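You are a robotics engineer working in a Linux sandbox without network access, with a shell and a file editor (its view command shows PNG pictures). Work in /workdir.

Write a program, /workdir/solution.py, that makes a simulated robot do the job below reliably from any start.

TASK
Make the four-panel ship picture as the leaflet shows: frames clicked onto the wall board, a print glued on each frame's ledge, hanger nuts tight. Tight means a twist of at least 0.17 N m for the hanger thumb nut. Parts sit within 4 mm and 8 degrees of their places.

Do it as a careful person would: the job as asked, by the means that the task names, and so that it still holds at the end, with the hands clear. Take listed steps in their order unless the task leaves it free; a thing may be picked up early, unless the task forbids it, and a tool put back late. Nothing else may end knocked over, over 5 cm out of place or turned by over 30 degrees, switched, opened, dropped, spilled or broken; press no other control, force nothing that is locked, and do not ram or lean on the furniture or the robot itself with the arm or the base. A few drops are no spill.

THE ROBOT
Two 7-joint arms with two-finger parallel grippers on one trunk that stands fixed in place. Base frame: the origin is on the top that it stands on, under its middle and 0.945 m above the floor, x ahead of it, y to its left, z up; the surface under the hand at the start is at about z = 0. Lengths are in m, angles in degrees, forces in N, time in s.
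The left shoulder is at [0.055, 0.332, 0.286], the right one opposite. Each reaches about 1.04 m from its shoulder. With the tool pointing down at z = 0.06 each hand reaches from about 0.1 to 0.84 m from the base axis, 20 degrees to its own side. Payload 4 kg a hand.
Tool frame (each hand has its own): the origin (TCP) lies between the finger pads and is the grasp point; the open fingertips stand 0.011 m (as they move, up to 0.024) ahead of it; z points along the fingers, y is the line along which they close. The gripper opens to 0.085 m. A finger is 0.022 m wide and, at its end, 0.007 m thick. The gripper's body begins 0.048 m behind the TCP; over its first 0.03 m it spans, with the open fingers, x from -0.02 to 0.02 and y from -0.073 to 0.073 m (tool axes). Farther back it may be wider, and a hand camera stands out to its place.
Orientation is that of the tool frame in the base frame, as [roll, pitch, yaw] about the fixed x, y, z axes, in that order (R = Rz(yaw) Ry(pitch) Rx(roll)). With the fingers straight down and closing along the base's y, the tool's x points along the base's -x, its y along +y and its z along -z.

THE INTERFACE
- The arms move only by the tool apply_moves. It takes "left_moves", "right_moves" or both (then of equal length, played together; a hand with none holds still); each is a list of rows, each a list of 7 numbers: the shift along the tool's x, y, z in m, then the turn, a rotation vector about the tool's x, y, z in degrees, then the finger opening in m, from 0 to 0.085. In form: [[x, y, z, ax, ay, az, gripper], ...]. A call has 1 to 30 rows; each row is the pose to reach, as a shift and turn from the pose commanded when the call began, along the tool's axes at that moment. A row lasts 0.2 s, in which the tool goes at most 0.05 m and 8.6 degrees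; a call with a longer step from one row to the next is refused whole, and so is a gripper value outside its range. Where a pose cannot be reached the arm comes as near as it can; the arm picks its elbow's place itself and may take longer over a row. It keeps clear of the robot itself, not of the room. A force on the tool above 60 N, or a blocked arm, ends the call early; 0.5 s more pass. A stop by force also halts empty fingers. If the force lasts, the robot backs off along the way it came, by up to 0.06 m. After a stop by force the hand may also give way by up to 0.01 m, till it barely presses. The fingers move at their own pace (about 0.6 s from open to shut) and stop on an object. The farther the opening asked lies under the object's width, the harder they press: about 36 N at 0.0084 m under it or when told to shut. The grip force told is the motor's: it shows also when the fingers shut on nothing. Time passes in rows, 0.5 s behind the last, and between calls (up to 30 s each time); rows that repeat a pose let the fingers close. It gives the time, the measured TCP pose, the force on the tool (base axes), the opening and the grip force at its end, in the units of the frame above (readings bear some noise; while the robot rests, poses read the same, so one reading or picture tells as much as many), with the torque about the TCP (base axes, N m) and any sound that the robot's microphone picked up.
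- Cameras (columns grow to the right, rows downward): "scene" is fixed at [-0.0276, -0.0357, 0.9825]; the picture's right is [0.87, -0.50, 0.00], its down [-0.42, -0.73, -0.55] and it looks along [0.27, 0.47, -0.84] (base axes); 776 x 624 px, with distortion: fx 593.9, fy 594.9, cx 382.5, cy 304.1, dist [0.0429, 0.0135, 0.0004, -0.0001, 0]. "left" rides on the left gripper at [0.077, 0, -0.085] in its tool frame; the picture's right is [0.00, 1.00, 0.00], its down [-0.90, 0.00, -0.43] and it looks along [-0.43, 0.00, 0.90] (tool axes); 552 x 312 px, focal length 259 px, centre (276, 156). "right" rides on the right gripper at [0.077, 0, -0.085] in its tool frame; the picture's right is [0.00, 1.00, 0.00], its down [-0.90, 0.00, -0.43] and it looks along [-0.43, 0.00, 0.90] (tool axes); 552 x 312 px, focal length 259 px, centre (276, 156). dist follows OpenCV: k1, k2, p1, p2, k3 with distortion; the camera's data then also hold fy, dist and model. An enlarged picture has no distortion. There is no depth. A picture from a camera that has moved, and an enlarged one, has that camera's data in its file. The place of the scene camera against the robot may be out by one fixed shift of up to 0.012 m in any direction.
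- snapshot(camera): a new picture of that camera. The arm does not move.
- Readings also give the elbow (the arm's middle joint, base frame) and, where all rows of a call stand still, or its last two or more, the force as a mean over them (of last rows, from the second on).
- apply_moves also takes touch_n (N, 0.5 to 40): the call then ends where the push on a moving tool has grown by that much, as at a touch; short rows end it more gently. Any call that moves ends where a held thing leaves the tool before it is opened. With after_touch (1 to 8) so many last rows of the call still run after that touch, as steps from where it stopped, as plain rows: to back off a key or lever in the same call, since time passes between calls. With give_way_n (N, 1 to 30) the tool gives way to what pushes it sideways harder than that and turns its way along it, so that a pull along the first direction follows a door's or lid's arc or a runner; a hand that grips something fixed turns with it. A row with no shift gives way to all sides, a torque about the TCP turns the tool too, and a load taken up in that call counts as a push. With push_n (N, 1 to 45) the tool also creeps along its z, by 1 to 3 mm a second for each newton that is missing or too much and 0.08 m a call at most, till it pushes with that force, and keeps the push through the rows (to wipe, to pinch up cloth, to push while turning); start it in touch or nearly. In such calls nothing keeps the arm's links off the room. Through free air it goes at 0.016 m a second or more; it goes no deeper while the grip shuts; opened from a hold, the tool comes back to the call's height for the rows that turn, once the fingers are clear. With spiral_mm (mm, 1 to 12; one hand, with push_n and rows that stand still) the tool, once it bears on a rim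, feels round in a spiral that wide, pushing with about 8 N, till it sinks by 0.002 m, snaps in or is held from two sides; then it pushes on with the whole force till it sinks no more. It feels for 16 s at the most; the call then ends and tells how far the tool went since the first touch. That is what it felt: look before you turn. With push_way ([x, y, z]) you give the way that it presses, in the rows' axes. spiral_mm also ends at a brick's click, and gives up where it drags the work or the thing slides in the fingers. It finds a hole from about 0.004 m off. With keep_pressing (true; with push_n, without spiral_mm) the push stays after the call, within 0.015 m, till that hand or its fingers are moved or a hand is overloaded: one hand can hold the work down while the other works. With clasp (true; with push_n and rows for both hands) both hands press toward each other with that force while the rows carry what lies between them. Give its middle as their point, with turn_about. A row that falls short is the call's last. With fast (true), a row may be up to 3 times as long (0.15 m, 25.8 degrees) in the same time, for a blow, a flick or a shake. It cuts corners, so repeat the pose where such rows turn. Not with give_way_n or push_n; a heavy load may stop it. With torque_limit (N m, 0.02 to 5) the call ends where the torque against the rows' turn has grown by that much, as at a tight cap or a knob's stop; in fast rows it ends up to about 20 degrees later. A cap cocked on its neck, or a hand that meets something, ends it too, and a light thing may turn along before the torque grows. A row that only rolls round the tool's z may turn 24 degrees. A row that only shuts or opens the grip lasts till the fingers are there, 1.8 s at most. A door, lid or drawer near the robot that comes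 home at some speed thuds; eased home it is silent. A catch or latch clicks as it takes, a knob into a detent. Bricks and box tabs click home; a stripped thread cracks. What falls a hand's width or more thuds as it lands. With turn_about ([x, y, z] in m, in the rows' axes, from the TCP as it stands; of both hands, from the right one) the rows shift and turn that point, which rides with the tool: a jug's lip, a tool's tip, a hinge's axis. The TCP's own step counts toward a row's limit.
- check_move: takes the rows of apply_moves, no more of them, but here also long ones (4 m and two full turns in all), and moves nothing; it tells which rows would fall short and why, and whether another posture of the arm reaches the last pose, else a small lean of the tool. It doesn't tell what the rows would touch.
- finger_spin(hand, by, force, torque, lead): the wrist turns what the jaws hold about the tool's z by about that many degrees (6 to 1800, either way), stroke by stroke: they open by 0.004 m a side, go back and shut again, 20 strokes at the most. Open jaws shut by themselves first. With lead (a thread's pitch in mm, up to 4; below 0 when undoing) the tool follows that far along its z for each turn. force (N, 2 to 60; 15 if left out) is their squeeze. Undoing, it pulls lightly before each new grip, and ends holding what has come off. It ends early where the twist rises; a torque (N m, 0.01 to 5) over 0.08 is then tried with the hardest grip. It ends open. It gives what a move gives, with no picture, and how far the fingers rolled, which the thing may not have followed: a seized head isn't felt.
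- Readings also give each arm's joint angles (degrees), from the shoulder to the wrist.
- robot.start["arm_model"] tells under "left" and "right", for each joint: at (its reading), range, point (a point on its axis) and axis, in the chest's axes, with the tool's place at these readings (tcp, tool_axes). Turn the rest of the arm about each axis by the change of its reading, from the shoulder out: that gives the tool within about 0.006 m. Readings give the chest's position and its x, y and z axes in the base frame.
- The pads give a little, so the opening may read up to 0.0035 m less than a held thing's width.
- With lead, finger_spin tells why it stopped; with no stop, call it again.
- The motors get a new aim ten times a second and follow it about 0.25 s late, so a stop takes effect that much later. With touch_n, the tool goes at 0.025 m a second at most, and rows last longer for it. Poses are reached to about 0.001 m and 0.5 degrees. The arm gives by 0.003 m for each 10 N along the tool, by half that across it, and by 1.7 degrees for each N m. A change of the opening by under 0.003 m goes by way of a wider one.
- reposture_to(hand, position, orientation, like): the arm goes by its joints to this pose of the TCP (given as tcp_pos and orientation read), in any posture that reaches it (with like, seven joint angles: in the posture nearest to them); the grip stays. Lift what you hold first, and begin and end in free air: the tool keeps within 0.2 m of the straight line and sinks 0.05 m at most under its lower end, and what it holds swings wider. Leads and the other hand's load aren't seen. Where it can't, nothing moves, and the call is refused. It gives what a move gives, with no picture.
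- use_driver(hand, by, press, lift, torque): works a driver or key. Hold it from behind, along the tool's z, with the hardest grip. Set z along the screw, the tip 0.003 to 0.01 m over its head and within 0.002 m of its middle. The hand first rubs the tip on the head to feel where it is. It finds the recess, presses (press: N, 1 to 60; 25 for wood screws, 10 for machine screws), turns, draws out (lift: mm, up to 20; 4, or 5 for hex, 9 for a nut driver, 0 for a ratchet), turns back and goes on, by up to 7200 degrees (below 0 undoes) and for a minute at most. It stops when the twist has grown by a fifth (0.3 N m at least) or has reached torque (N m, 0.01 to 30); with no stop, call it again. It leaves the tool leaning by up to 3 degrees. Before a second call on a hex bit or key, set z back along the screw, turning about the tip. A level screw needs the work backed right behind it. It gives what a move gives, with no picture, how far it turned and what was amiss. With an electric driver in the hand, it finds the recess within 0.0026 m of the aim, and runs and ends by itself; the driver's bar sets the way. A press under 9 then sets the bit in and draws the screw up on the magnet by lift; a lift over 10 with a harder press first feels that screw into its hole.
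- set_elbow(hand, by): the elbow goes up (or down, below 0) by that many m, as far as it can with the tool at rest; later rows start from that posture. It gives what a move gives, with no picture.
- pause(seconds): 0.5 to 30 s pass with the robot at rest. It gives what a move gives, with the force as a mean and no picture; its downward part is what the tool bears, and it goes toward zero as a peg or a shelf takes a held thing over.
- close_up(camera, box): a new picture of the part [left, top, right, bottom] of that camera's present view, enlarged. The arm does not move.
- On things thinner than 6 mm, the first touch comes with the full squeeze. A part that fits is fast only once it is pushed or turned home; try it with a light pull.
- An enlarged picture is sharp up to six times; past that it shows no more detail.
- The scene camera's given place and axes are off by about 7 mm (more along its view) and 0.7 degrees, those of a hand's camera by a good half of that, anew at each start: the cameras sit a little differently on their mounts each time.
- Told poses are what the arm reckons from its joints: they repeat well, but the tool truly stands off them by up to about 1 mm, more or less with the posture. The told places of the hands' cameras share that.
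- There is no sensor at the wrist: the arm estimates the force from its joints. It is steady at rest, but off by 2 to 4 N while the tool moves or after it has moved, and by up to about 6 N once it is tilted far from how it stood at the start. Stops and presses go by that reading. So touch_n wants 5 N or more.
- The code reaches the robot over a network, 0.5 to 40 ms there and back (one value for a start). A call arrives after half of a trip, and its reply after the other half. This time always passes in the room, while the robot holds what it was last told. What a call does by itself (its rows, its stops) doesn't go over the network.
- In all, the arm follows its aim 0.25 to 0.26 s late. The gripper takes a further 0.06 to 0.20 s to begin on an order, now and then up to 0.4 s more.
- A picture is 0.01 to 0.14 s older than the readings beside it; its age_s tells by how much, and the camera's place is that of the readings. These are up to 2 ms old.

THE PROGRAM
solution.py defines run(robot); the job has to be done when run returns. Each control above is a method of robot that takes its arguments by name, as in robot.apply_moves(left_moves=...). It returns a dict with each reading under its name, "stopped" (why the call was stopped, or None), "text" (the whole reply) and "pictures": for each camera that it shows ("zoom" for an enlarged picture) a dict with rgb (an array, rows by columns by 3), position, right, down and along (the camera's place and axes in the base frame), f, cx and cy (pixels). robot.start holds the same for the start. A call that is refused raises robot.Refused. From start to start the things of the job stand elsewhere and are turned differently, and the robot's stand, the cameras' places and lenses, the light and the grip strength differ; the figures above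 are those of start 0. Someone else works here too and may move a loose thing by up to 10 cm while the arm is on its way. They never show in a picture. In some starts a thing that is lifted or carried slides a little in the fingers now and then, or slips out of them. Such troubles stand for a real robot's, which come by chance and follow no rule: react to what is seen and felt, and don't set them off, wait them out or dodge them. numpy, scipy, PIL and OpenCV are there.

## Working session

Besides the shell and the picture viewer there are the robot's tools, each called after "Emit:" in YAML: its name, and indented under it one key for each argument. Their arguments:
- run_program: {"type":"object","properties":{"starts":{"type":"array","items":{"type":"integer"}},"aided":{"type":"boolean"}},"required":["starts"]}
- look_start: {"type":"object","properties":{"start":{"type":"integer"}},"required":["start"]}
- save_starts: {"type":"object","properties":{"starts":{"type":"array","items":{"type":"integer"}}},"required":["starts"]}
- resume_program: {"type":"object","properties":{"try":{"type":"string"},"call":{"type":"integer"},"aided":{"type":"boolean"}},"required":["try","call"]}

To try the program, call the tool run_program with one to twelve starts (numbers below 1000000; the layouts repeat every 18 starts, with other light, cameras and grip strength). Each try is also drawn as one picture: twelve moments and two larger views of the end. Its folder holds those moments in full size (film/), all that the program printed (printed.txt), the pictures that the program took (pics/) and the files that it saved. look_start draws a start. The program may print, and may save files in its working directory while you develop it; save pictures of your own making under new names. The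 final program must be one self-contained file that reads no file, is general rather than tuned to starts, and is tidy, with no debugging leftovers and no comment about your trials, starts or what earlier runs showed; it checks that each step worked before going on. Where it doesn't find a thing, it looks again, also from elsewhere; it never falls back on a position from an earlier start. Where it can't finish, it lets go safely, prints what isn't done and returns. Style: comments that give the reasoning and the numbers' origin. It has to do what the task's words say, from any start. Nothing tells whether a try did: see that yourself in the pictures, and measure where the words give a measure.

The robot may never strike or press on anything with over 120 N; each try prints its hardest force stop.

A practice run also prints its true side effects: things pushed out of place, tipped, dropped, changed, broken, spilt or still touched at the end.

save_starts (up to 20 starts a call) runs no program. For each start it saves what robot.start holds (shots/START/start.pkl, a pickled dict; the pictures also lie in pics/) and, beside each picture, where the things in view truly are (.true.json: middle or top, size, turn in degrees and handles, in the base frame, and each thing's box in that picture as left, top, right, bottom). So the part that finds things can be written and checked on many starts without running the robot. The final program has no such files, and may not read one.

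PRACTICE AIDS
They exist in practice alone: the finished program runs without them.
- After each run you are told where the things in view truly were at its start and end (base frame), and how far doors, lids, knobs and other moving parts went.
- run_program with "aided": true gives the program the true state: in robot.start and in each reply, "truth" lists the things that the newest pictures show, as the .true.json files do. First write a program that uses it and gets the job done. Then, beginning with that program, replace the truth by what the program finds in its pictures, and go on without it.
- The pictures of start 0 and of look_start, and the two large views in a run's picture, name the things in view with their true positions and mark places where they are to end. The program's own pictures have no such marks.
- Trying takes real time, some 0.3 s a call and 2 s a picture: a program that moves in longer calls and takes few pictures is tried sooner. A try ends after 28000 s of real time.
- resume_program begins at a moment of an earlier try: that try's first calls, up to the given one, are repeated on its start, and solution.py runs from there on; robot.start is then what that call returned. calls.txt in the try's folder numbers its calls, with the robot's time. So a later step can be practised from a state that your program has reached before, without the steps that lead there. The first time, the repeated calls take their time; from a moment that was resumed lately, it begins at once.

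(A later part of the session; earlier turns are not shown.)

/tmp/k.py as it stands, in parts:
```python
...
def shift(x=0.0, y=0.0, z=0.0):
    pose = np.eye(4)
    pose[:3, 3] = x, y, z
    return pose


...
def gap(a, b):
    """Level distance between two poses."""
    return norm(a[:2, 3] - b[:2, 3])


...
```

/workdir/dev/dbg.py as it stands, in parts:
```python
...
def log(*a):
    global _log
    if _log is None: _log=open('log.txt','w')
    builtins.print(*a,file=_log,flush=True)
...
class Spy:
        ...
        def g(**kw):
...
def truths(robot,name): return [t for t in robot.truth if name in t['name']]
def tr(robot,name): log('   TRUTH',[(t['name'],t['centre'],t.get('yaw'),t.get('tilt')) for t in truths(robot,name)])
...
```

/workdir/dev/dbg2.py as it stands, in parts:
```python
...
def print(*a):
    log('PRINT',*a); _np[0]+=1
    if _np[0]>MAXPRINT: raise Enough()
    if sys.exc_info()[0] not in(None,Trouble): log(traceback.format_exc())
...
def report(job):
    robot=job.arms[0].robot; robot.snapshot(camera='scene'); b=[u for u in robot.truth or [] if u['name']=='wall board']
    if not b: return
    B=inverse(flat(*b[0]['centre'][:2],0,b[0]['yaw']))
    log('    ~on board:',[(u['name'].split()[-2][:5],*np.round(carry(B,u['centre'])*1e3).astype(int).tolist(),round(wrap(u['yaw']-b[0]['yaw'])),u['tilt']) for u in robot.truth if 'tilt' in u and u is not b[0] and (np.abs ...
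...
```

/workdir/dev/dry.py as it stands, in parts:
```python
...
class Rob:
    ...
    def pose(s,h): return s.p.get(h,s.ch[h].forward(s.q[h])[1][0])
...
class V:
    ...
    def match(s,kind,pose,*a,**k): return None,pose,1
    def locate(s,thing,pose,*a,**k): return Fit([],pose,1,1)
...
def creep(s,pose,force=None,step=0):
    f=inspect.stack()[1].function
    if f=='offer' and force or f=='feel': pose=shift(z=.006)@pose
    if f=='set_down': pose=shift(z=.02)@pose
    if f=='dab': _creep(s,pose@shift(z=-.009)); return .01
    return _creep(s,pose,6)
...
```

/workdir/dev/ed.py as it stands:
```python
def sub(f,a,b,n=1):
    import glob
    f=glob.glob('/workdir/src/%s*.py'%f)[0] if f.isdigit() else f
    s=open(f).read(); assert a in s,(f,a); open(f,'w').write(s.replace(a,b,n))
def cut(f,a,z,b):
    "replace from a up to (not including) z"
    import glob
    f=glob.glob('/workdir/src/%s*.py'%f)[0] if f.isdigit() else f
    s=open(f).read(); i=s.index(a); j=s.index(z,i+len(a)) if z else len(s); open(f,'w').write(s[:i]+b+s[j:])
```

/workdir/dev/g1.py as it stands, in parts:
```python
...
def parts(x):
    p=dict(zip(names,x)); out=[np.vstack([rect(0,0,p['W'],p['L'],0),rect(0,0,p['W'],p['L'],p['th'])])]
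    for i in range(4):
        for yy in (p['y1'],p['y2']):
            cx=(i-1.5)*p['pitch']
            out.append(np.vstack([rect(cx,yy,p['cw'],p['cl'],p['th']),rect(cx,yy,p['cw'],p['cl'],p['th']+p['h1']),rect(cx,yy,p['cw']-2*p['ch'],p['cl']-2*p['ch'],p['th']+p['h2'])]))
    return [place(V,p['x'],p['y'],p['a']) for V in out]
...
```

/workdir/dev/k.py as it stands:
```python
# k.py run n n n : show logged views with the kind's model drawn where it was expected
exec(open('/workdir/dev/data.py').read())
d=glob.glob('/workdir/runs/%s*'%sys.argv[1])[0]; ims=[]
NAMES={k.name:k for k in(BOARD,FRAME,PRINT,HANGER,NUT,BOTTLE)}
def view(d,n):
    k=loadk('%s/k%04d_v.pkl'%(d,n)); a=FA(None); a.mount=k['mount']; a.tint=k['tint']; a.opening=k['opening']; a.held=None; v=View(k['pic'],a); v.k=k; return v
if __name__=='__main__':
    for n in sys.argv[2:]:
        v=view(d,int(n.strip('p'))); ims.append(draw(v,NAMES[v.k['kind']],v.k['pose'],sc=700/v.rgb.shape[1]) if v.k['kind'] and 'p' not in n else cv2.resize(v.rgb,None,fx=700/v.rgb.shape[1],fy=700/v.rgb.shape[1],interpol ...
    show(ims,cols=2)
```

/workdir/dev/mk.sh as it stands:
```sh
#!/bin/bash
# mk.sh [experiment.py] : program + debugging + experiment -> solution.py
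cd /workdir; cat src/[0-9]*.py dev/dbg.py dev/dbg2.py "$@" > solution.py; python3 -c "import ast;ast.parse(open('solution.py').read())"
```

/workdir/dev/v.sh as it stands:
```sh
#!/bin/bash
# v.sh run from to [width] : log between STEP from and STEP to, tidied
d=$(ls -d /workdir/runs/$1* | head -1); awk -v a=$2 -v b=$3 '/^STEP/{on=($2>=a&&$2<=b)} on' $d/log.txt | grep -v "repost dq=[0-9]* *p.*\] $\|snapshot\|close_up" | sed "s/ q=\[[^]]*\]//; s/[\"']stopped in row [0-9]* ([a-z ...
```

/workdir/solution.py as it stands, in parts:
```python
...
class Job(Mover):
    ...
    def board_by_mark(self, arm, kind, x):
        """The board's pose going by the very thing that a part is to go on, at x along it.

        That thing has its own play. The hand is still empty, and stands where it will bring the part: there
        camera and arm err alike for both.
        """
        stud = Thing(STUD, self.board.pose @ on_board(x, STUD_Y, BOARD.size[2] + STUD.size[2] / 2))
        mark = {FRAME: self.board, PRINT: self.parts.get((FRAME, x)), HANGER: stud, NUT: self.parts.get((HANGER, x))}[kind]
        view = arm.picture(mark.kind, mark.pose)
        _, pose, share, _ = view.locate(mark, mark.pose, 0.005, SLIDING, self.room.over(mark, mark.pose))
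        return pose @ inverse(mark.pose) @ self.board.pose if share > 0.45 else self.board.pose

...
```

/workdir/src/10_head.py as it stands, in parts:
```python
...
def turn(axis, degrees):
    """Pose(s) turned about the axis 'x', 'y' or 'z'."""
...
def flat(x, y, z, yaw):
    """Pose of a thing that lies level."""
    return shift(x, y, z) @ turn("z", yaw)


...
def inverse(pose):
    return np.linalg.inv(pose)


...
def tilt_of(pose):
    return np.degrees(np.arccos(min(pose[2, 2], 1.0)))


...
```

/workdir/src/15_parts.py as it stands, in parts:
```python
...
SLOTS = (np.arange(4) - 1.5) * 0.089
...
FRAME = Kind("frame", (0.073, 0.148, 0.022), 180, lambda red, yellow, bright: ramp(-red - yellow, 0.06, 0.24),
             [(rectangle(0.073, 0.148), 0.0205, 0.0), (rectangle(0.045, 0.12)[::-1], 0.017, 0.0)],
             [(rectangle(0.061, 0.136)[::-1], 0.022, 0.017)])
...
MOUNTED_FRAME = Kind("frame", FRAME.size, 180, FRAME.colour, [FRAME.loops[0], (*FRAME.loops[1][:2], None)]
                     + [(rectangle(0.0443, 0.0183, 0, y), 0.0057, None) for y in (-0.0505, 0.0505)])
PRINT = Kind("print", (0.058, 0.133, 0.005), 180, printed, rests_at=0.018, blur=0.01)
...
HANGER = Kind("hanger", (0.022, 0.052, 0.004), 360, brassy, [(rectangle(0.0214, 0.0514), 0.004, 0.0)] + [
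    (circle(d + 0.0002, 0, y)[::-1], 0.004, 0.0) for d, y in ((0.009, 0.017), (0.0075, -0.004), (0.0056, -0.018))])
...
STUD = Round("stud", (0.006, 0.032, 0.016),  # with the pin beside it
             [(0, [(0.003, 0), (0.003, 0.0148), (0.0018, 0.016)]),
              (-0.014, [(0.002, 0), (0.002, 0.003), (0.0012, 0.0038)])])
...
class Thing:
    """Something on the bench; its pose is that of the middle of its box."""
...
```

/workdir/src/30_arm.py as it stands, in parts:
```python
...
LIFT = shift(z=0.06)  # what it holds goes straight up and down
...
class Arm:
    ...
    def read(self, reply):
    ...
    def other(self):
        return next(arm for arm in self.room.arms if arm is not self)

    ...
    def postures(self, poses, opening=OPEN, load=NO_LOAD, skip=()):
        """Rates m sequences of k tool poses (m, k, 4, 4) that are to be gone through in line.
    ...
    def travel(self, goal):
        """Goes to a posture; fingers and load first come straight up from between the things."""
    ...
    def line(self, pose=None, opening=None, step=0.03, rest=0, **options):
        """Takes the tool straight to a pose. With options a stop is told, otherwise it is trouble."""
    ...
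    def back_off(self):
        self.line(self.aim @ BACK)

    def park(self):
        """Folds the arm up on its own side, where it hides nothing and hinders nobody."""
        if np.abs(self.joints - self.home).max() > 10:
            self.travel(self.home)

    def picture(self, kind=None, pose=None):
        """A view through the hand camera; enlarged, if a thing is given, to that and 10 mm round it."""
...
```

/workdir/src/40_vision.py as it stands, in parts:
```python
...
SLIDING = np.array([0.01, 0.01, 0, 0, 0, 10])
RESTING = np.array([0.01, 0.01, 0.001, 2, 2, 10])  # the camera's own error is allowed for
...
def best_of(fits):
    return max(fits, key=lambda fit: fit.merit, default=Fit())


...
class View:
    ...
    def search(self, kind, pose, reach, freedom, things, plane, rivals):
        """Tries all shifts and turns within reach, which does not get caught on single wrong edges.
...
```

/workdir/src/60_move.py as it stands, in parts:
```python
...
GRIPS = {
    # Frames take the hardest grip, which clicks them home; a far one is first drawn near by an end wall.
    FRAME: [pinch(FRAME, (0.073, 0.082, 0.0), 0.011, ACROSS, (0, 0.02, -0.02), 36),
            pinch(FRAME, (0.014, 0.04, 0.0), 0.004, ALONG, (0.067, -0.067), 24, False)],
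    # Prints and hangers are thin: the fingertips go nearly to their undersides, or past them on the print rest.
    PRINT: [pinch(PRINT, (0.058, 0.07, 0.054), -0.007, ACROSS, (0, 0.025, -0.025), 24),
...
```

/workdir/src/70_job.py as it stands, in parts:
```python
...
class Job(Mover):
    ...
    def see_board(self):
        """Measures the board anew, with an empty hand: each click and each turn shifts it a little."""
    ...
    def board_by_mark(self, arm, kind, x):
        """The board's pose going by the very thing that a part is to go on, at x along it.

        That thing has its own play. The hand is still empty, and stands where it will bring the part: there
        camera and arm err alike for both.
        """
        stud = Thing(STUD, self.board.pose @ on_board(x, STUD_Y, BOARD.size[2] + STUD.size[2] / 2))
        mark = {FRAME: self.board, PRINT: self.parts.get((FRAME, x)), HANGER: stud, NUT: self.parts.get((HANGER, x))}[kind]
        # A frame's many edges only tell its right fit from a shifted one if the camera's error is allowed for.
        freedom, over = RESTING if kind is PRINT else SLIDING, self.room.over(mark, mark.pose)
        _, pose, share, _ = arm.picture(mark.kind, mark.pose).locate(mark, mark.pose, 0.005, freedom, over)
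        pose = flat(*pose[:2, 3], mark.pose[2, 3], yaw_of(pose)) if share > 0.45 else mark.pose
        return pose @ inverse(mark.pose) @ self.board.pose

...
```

```bash
cd /workdir; for r in 176 187; do dev/v.sh 041_start$r 15 19 150 | grep -a "genexpr\|by_mark\|STEP\|inspect hanger"; done | cut -c1-140; grep -ah "on board" runs/041_start187/log.txt runs/041_start176/log.txt
```

```text
STEP 15 put on hanger 1 call 464 t 885
    ~<genexpr> board n=690 share=0.80/0.54 d=[-0.6,-0.3,0.0] r=[0,0,-0.1] | vs truth [-0.1,2.1,-8.0] yaw 0.5 tilt 0/0
    ~<genexpr> board n=727 share=0.80/0.54 d=[0.3,-0.2,0.0] r=[0,0,-0.2] | vs truth [0.0,1.3,-8.0] yaw 0.4 tilt 0/0
    ~inspect hanger from [151,411,2] True | vs truth [-1.7,1.0,0.0] yaw 0.2 tilt 0/0
    ~inspect hanger from [318,448,2] True | vs truth [-1.3,1.3,0.0] yaw 0.9 tilt 0/0
    ~board_by_mark stud n=95 share=0.80/0.36 d=[2.6,-0.3,0.0] r=[0,0,-0.0]
    ~inspect hanger from [420,318,16] True | vs truth [0.2,-1.4,0.0] yaw 0.3 tilt 0/0
STEP 16 put on hanger 2 call 501 t 0
    ~<genexpr> board n=586 share=0.77/0.50 d=[2.7,0,0.0] r=[0,0,0.3] | vs truth [0,-1.4,-8.0] yaw 0.6 tilt 0/0
    ~<genexpr> board n=590 share=0.78/0.51 d=[4.4,-0.1,0.0] r=[0,0,0.2] | vs truth [-0.1,-3.2,-8.0] yaw 0.6 tilt 0/0
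    ~board_by_mark stud n=93 share=0.91/0.44 d=[-1.4,-1.7,0.0] r=[0,0,-0.0]
    ~inspect hanger from [418,74,16] True | vs truth [0.3,-0.8,0.0] yaw 0.7 tilt 0/0
STEP 17 put on nut 1 call 544 t 0
    ~<genexpr> board n=619 share=0.77/0.51 d=[-0.3,0.5,0.0] r=[0,0,-0.3] | vs truth [0.4,-2.8,-8.0] yaw 0.3 tilt 0/0
    ~<genexpr> board n=599 share=0.76/0.51 d=[-0.5,0.4,0.0] r=[0,0,-0.5] | vs truth [0.3,-2.6,-8.0] yaw 0.1 tilt 0/0
    ~board_by_mark hanger n=240 share=0.70/0.51 d=[-3.8,-2.1,0.0] r=[0,0,0.3] | vs truth [-1.7,1.9,0.0] yaw 0.6 tilt 0/0
    ~<genexpr> board n=653 share=0.81/0.55 d=[-2.3,-1.6,0.0] r=[0,0,0.8] | vs truth [-1.1,-0.5,-8.0] yaw 1.1 tilt 0/0
    ~<genexpr> board n=650 share=0.78/0.53 d=[-3.5,-1.5,0.0] r=[0,0,0.9] | vs truth [-1.1,0.7,-8.0] yaw 1.2 tilt 0/0
STEP 18 tighten nut 1 call 580 t 0
    ~<genexpr> board n=748 share=0.79/0.52 d=[-0.4,0.1,0.0] r=[0,0,0.1] | vs truth [-1.0,0,-8.0] yaw 1.2 tilt 0/0
    ~<genexpr> board n=707 share=0.80/0.53 d=[-0.6,-0.1,0.0] r=[0,0,0.3] | vs truth [-1.2,0.1,-8.0] yaw 1.4 tilt 0/0
STEP 19 put on nut 2 call 720 t 1370
    ~<genexpr> board n=491 share=0.81/0.54 d=[-1.4,1.9,0.0] r=[0,0,-0.8] | vs truth [0.6,2.5,-8.0] yaw 0.6 tilt 0/0
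    ~<genexpr> board n=515 share=0.84/0.58 d=[-0.7,1.7,0.0] r=[0,0,-1.1] | vs truth [0.5,1.8,-8.0] yaw 0.3 tilt 0/0
    ~board_by_mark hanger n=240 share=0.60/0.43 d=[0,-1.8,0.0] r=[0,0,0.5] | vs truth [-0.3,1.7,0.0] yaw 0.8 tilt 0/0
STEP 15 put on hanger 1 call 463 t 914
    ~<genexpr> board n=687 share=0.89/0.60 d=[-0.8,0.4,0.0] r=[0,0,0.2] | vs truth [-2.6,0.5,-8.0] yaw -0.3 tilt 0/0
    ~<genexpr> board n=687 share=0.91/0.62 d=[-1.8,0.4,0.0] r=[0,0,0.2] | vs truth [-2.6,-0.5,-8.0] yaw -0.2 tilt 0/0
    ~inspect hanger from [132,614,2] True | vs truth [-1.4,-0.5,0.0] yaw -0.7 tilt 0/0
    ~inspect hanger from [161,739,2] True | vs truth [-1.0,-0.2,0.0] yaw -0.0 tilt 0/0
    ~board_by_mark stud n=97 share=0.64/0.37 d=[-0.1,-3.2,0.0] r=[0,0,-0.0]
    ~inspect hanger from [198,368,16] True | vs truth [-1.0,1.0,0.0] yaw -0.3 tilt 0/0
STEP 16 put on hanger 2 call 505 t 0
    ~<genexpr> board n=626 share=0.86/0.58 d=[0.8,0.1,0.0] r=[0,0,-0.1] | vs truth [-2.7,0.3,-8.0] yaw -0.3 tilt 0/0
    ~<genexpr> board n=687 share=0.88/0.59 d=[0.5,0.2,0.0] r=[0,0,-0.1] | vs truth [-2.8,0,-8.0] yaw -0.3 tilt 0/0
    ~board_by_mark stud n=87 share=0.91/0.57 d=[-1.4,-1.6,0.0] r=[0,0,0.0]
    ~inspect hanger from [203,608,16] True | vs truth [-1.0,0,0.0] yaw -0.3 tilt 0/0
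STEP 17 put on nut 1 call 528 t 0
    ~<genexpr> board n=642 share=0.86/0.57 d=[1.3,-0.1,0.0] r=[0,0,0.1] | vs truth [-2.7,1.3,-8.0] yaw -0.3 tilt 0/0
    ~<genexpr> board n=759 share=0.86/0.57 d=[0,-0.1,0.0] r=[0.0,0,0.1] | vs truth [-2.7,0,-8.0] yaw -0.2 tilt 0/0
    ~board_by_mark hanger n=239 share=0.78/0.59 d=[-1.6,-5.0,0.0] r=[0,0,0.6] | vs truth [1.1,0.7,0.0] yaw 0.3 tilt 0/0
    ~<genexpr> board n=577 share=0.83/0.48 d=[-1.4,-2.5,0.0] r=[0,0,0.6] | vs truth [-0.2,0.8,-8.0] yaw 0.3 tilt 0/0
    ~<genexpr> board n=578 share=0.83/0.48 d=[-1.4,-2.7,0.0] r=[0,0,0.7] | vs truth [0.0,0.8,-8.0] yaw 0.4 tilt 0/0
STEP 18 tighten nut 1 call 569 t 0
    ~<genexpr> board n=586 share=0.81/0.48 d=[-0.5,-0.7,0.0] r=[0,0,0.1] | vs truth [0.5,0.3,-8.0] yaw 0.4 tilt 0/0
    ~<genexpr> board n=596 share=0.83/0.49 d=[-0.5,-0.6,0.0] r=[0,0,0.0] | vs truth [0.4,0.3,-8.0] yaw 0.3 tilt 0/0
STEP 19 put on nut 2 call 674 t 1340
    ~<genexpr> board n=579 share=0.83/0.52 d=[0.1,0.6,0.0] r=[0,0,-0.1] | vs truth [0.8,0.4,-8.0] yaw 0.2 tilt 0/0
    ~<genexpr> board n=579 share=0.83/0.52 d=[0.1,0.6,0.0] r=[0,0,-0.2] | vs truth [0.8,0.4,-8.0] yaw 0.2 tilt 0/0
    ~board_by_mark hanger n=240 share=0.77/0.66 d=[-1.0,0.5,0.0] r=[0,0,-0.6] | vs truth [-0.4,-0.2,0.0] yaw -0.5 tilt 0/0
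    ~on board: [('rock', -134, -19, 34, 1, 0), ('bow', -45, -18, 34, 1, 0), ('stern', 44, -16, 34, 0, 0), ('wave', 133, -16, 34, 0, 0), ('wall', 119, 94, 16, 0, 0), ('box', -134, -19, 25, -179, 0), ('box', 44, -17, 25, -180, 0), ('box', -45, -19, 25, 0, 0), ('box', 133, -17, 25, -180, 0), ('thumb', -121, 89, 25, 6, 0), ('thumb', 119, 91, 25, -3, 0)]
    ~on board: [('rock', -134, -17, 35, 0, 1), ('bow', -44, -19, 34, 1, 0), ('stern', 44, -18, 34, 0, 0), ('wave', 133, -18, 34, 0, 0), ('wall', 120, 94, 16, 0, 0), ('wall', -120, 95, 16, 0, 0), ('box', -134, -17, 25, 0, 0), ('box', 44, -18, 25, 0, 0), ('box', -45, -18, 25, 0, 0), ('box', 133, -18, 25, 0, 0), ('thumb', 120, 90, 25, -61, 0), ('thumb', -120, 91, 25, 123, 0)]
```

```bash
cd /workdir; cat > dev/t_mark_v.py <<'E'
K=MOUNTED_FRAME
def P(v,g):
    return g@flat(*np.random.default_rng(int(g[0,3]*1e6)).uniform(-.003,.003,2),0,0)
def r5(v,g): x=v.match(K,P(v,g),.005,RESTING); return x.pose,x.share
def r7(v,g): x=v.match(K,P(v,g),.007,RESTING); return x.pose,x.share
def r9(v,g): x=v.match(K,P(v,g),.009,RESTING); return x.pose,x.share
def r48(v,g): x=best_of(v.match(K,P(v,g),r,RESTING) for r in(.004,.008)); return x.pose,x.share
V=[r5,r7,r9,r48]
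E
time OMP_NUM_THREADS=1 python dev/t_mark.py; cat dev/t_stud.py | head -30
```

```text
r5 rms [1.0, 0.88, 0.35] max [2.8 2.1 1. ] bad 0 of 194 score pct [0.57, 0.73, 0.76, 0.78, 0.87]
r7 rms [1.0, 0.89, 0.35] max [2.8 2.1 1. ] bad 0 of 194 score pct [0.56, 0.74, 0.77, 0.79, 0.87]
r9 rms [0.99, 0.89, 0.35] max [2.8 2.1 1. ] bad 0 of 194 score pct [0.57, 0.75, 0.76, 0.79, 0.87]
r48 rms [0.99, 0.87, 0.35] max [2.8 2.1 1. ] bad 0 of 194 score pct [0.58, 0.74, 0.77, 0.79, 0.87]
import sys; A=sys.argv[1:]; sys.argv=['','035']
exec(open('/workdir/dev/k.py').read().split("if __name__")[0])
import os,re
np.set_printoptions(precision=1,suppress=True)
for f in sorted(glob.glob('/workdir/runs/039*/log.txt')+glob.glob('/workdir/runs/04*/log.txt')):
    d=os.path.dirname(f); L=open(f,errors='ignore').read().split('\n')
    for i,l in enumerate(L):
        if l.startswith('    ~board_by_mark stud'):
            n=int(re.search(r'#(\d+)',L[i-1])[1]); v=view(d,n); g=v.k['pose']
            fit=v.locate(Thing(STUD,g),g,.005,SLIDING)
            # the hanger as it lies after being placed
            j=next((j for j in range(i,min(i+70,len(L))) if '~inspect hanger' in L[j]),None)
            if j is None: continue
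            m=int(re.search(r'#(\d+)',L[j-1])[1]) if '#' in L[j-1] else None
            if not m: continue
            u=min([u for u in view(d,m).k['truth'] if u['name']=='brass wall hanger'],key=lambda u:norm(u['centre']-g[:3,3]))
            S=np.array(u['centre'])-.004*g[:3,1]; sl=[x for x in L[i:j] if 'see_load' in x]; e=eval(re.search(r'truth (\[.*?\])',sl[2])[1]) if len(sl)>2 else [0,0,0]
            est=(fit.pose[:2,3]-S[:2])*1e3; sight=(g[:3,3]-v.eye); 
            print(os.path.basename(d)[:12].ljust(12),n,'prior',(g[:2,3]-S[:2])*1e3,'fit',est,'share %.2f'%fit.share,'load',e,'miss',est-e[:2],'sight',sight*1e3,['spiral' if 'spiral_mm' in x else 'press' for x in L[i:j] if 'push_n' in x])
real	0m23.820s
user	0m42.098s
sys	0m2.274s
```

```bash
cd /workdir; cat > dev/t_mark2.py <<'E'
import sys; sys.argv=['','035']
exec(open('/workdir/dev/k.py').read().split("if __name__")[0])
import os,re,multiprocessing as mp
def cases():
    for f in sorted(glob.glob('/workdir/runs/039*/log.txt')+glob.glob('/workdir/runs/04*/log.txt')):
        L=open(f,errors='ignore').read().split('\n')
        for i,l in enumerate(L):
            m=re.match(r'    ~board_by_mark (stud|hanger)',l)
            if m and '#' in L[i-1]: yield os.path.dirname(f),int(re.search(r'#(\d+)',L[i-1])[1]),m[1]
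def one(c):
    v=view(*c[:2]); g=v.k['pose']; K=STUD if c[2]=='stud' else HANGER; ref=v.match(K,g,.005,SLIDING); rng=np.random.default_rng(c[1]); out=[]
    G=[g]+[ref.pose@shift(*rng.uniform(-.006,.006,2)) for _ in range(3)]
    for f in(lambda g:v.match(K,g,.005,SLIDING),lambda g:v.match(K,g,.008,SLIDING),lambda g:best_of(v.match(K,g,r,SLIDING) for r in(.004,.008))):
        out.append([[gap(x.pose,ref.pose)*1e3,x.share] for x in map(f,G)])
    return out
cv2.setNumThreads(1); C=list(cases())
with mp.Pool(2) as P: R=np.array(P.map(one,C))
for k in('stud','hanger'):
    r=R[[c[2]==k for c in C]]
    for i in range(3): print(k,i,len(r),'bad real',(r[:,i,0,0]>1).sum(),'bad pert',(r[:,i,1:,0]>1).sum(),'share',np.percentile(r[:,i,:,1],[0,5,50]).round(2))
    print([(os.path.basename(c[0]),c[1],x[:,0].round(2).tolist()) for c,x in zip(C,R) if c[2]==k and x[:,0,0].max()>1])
E
time OMP_NUM_THREADS=1 python dev/t_mark2.py
```

```text
stud 0 49 bad real 0 bad pert 16 share [0.15 0.46 0.88]
stud 1 49 bad real 0 bad pert 6 share [0.2  0.65 0.89]
stud 2 49 bad real 0 bad pert 5 share [0.22 0.66 0.89]
[]
hanger 0 33 bad real 0 bad pert 1 share [0.37 0.48 0.73]
hanger 1 33 bad real 0 bad pert 3 share [0.34 0.42 0.72]
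hanger 2 33 bad real 1 bad pert 3 share [0.41 0.5  0.73]
[('041_start57', 180, [[0.0, 0.65], [0.05, 0.63], [1.03, 0.7]])]
real	0m36.038s
user	1m4.359s
sys	0m1.822s
```

```bash
cd /workdir; grep -ah "board_by_mark board" runs/039*/log.txt runs/04*/log.txt | python -c "
import sys,re,numpy as np
R=np.array([[float(m[1]),*eval(m[2])[:2],*eval(m[3])[:2]] for m in (re.search(r'share=([\d.]+).*d=(\[[^]]*\]).*truth (\[[^]]*\])',l) for l in sys.stdin) if m])
print(len(R)); print(np.percentile(np.abs(R),[0,5,50,95,100],axis=0).round(2))"; python - <<'E'
exec(open('dev/ed.py').read())
sub('70','''        _, pose, share, _ = arm.picture(mark.kind, mark.pose).locate(mark, mark.pose, 0.005, freedom, over)
''','''        view = arm.picture(mark.kind, mark.pose)
        _, pose, share, _ = view.locate(mark, mark.pose, 0.005 if kind is FRAME else 0.008, freedom, over)
''')
E
sed -n 1,200p dev/dbg.py | head -70; cat dev/x41.py
```

```text
124
[[0.59 0.   0.   0.   0.  ]
 [0.69 0.   0.   0.02 0.1 ]
 [0.9  0.5  0.6  0.5  0.7 ]
 [0.96 2.17 2.15 1.4  1.4 ]
 [0.99 3.2  2.9  2.3  1.9 ]]

# ================= development only
import builtins, time, pickle, json, os
_log=None
def log(*a):
    global _log
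    if _log is None: _log=open('log.txt','w')
    builtins.print(*a,file=_log,flush=True)
np.set_printoptions(precision=4,suppress=True,linewidth=200)
class Spy:
    def __init__(s,robot): s.r=robot; s.start=robot.start; s.Refused=robot.Refused; s.n=0; s.last=robot.start; s.truth=robot.start.get('truth'); s.t0=time.time(); s.alltruth={}
    def __getattr__(s,name):
        f=getattr(s.r,name)
        def g(**kw):
            t=time.time()
            if s.n>globals().get('MAXCALLS',9999): raise Enough()
            try: r=f(**kw)
            except s.Refused as e: log('   REFUSED',name,str(e)[:200]); raise
            s.n+=1; s.last=r
            if r.get('truth'):
                s.truth=r['truth']
                for u in s.truth: s.alltruth[u['name'],tuple(np.round(u['centre'][:2],2))]=u
            if name in('snapshot','close_up'): log(f'  #{s.n} {name} {kw.get("camera")}'); return r
            h=kw.get('hand') or ('right' if 'right_moves' in kw else 'left')
            o={k:v for k,v in kw.items() if k not in('hand','position','orientation','like','left_moves','right_moves')}
            rows=kw.get(h+'_moves'); what=f'{len(rows)}r{np.round(np.array(rows[-1])*[1e3,1e3,1e3,1,1,1,1e3],1).tolist()}' if rows else ''
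            if 'like' in kw: what='dq=%.0f'%np.abs(np.array(kw['like'])-r[h+'_joint angles']).max()
            extra=[l[:260] for l in r['text'].split('\n') if l and not l.startswith(('left_','right_','chest','time_s','left joints allow','right joints allow'))]
            log(f"  #{s.n} {h[0]} t={r['time_s']:.0f} {name[:6]} {what} {o or ''} p={np.round(np.array(r[h+'_tcp_pos'])*1e3,1).tolist()} f={r[h+'_ft_force']} w={r[h+'_gripper_width']*1e3:.1f} gf={r[h+'_grip_force']} tz={r[h+'_ft_torque'][2]} q={np.round(r[h+'_joint angles']).astype(int).tolist()} {extra or ''}")
            return r
        return g
def truths(robot,name): return [t for t in robot.truth if name in t['name']]
def tr(robot,name): log('   TRUTH',[(t['name'],t['centre'],t.get('yaw'),t.get('tilt')) for t in truths(robot,name)])
def tpose(t): return flat(*t['centre'],t['yaw'])
def resumed(robot,s):
    if 'arm_model' not in robot.start:
        st=pickle.load(open(f'/workdir/shots/{s}/start.pkl','rb'))
        robot.start={**robot.pause(seconds=.5),'arm_model':st['arm_model'],'truth':robot.start.get('truth')}
def keep(arm,pic,tag):
    arm.robot.k=getattr(arm.robot,'__dict__').get('k',0)+1
    d={k:v for k,v in pic.items() if k!='rgb'}; d['png']=cv2.imencode('.png',pic['rgb'])[1]
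    pickle.dump(dict(pic=d,tool=arm.pose,opening=arm.opening,side=arm.side,truth=arm.robot.truth,tag=tag),open('k%03d_%s.pkl'%(arm.robot.k,tag),'wb'))

_picture=Arm.picture; _vn=[0]
def _pic(self,kind=None,pose=None):
    v=_picture(self,kind,pose)
    if not hasattr(v,'n'):
        r=self.robot.last; p=list(r['pictures'].values())[0]; v.n=self.robot.n
        d={k:x for k,x in p.items() if k!='rgb'}; d['png']=cv2.imencode('.png',p['rgb'])[1]
        pickle.dump(dict(pic=d,tool=self.pose,opening=self.opening,side=self.side,truth=r.get('truth'),tag='v',mount=self.mount,tint=self.tint,kind=kind and kind.name,pose=pose),open('k%04d_v.pkl'%v.n,'wb'))
    return v
Arm.picture=_pic

_cwd=os.getcwd(); _S=int(_cwd.split('start')[-1]) if 'start' in _cwd else -1
if _S in(0,54):
    MAXPRINT=22; SKIP={15,16,17,18,19,20}
    _bbm=Job.board_by_mark; _done=set()
    def _b(self,arm,kind,x):
        p=_bbm(self,arm,kind,x)
        if kind is PRINT and x not in _done:
            _done.add(x); e={0:[(0,.005,0),(.003,0,0),(0,-.006,0),(0,0,2.5)],54:[(.003,.004,0),(0,.0065,0),(-.0035,0,0),(0,-.004,-1.5)]}[_S][list(SLOTS).index(x)]
            log('    ~EXPERIMENT offset',e); c=shift(x,SLOT_Y); p=p@c@flat(e[0],e[1],0,e[2])@inverse(c)
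        return p
    Job.board_by_mark=_b
    def HOOK(job,i):
        if i in(8,10,12,14): report(job)
_mf=Job.misfit
def _mf2(self,part,frame):
    e=_mf(self,part,frame); log('    ~misfit',np.round((inverse(part.pose)@e@part.pose)[:2,3]*1e3,1),round(yaw_of(e),1)); report(self); return e
Job.misfit=_mf2
def flip(job,p,lean,falls):
    sp=job.spots(Thing(HANGER,p.pose),job.board.pose)[0][0]; h=lambda a: .0125*np.sin(np.radians(a))+.007*abs(np.cos(np.radians(a)))
    T,F=(np.array([shift(*sp[:2,3],h(l))@turn('z',a)@turn('x',l)@turn('z',r) for a in range(0,360,30) for r in range(0,360,30)]) for l in(lean,falls))
    p.pose=F[job.set_down(job.pick(p,job.plan(p,p.pose,T,False)),T)]; eyes=[]
    for i in range(8 if falls>100 else 1):
        v=job.scout.close_view(p,eyes); eyes.append(v.eye); tr(job.arms[0].robot,'thumb')
    log('    ~EXPERIMENT flipped',lean); job.scout.inspect(p)
if _S in(72,57):  # nut upside down
    MAXPRINT=22; SKIP=set(range(1,15))
    def HOOK(job,i):
        if i in(17,19):
            p=job.choose(NUT,job.board.pose)
            try:
                flip(job,p,84,90)
                for lean in(150,140,130):
                    try: flip(job,p,lean,180); break
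                    except OutOfReach: log('    ~EXPERIMENT no plan',lean)
            except Exception as e: log('    ~EXPERIMENT failed',e); job.recover()
            p.pose=flat(*p.pose[:2,3],.007,0); p.doubtful=True
```

```bash
cd /workdir; cat > dev/x42.py <<'E'

_cwd=os.getcwd(); _S=int(_cwd.split('start')[-1]) if 'start' in _cwd else -1
if _S in(198,206):   # are the prints really stuck?  turn the frames over
    def seen(job,arm):
        arm.robot.snapshot(camera=arm.side); tr(arm.robot,' print'); tr(arm.robot,'box frame'); tr(arm.robot,'wall board')
        arm.robot.snapshot(camera='scene'); tr(arm.robot,' print'); tr(arm.robot,'box frame'); tr(arm.robot,'wall board')
    def HOOK(job,i):
        if i!=13: return
        report(job); job.arms[0].robot.pause(seconds=20)
        for k in(2,1,3,0):
            try:
                x=SLOTS[k]; fr=job.parts[FRAME,x]; job.see_board(); fr.kind=FRAME
                job.room.things=[t for t in job.room.things if t is not job.parts[PRINT,x]]
                grip=GRIPS[FRAME][0]; tools=fr.pose@grip.poses
                P=[]
                for arm in job.arms:
                    c,j=arm.postures(np.stack([LIFT@tools,tools],1),.082,skip=[job.board,*job.fitted,arm.other]); c+=grip.costs; P.append((c.min(),arm,tools[c.argmin()],j[c.argmin()]))
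                c,arm,tool,j=min(P,key=lambda p:p[0]); arm.other.park(); arm.grip(.082); arm.travel(j); arm.creep(shift(z=.004)@tool); arm.grip(0)
                arm.line(shift(z=.08)@arm.aim,step=.004,rest=3); log('    ~EXPERIMENT lifted',k); seen(job,arm)
                b=truths(arm.robot,'wall board'); whole=bool(b) and b[0]['centre'][2]>.04
                th=job.board if whole else fr; arm.held=Thing(th.kind,inverse(tool)@th.pose); arm.hold=grip
                T=np.array([shift(px,job.scout.middle+py,z)@turn('z',bb)@turn('y',t)@turn('z',r) for px in(.1,.25) for py in(-.2,0,.2) for z in(.5,.65) for bb in range(0,360,45) for t in(35,50) for r in range(0,360,90)])
                c,j=arm.postures(T[:,None],.073,arm.load,skip=[arm.other]); back=arm.joints.copy(); log('    ~EXPERIMENT cost',c.min(),whole)
                _h=arm.held; arm.travel(j[c.argmin()]); arm.robot.pause(seconds=3); log('    ~EXPERIMENT turned over',k,tilt_of(arm.pose)); seen(job,arm)
                if whole: break
                arm.travel(back); arm.creep(shift(z=-.1)@arm.aim,8); arm.held=None; arm.grip(.082); arm.back_off()
            except Exception as e:
                log('    ~EXPERIMENT failed',k,traceback.format_exc()); 
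                for a in job.arms: seen(job,a)
                break
        return True
E
dev/mk.sh dev/x42.py
```

```text
(no output)
```

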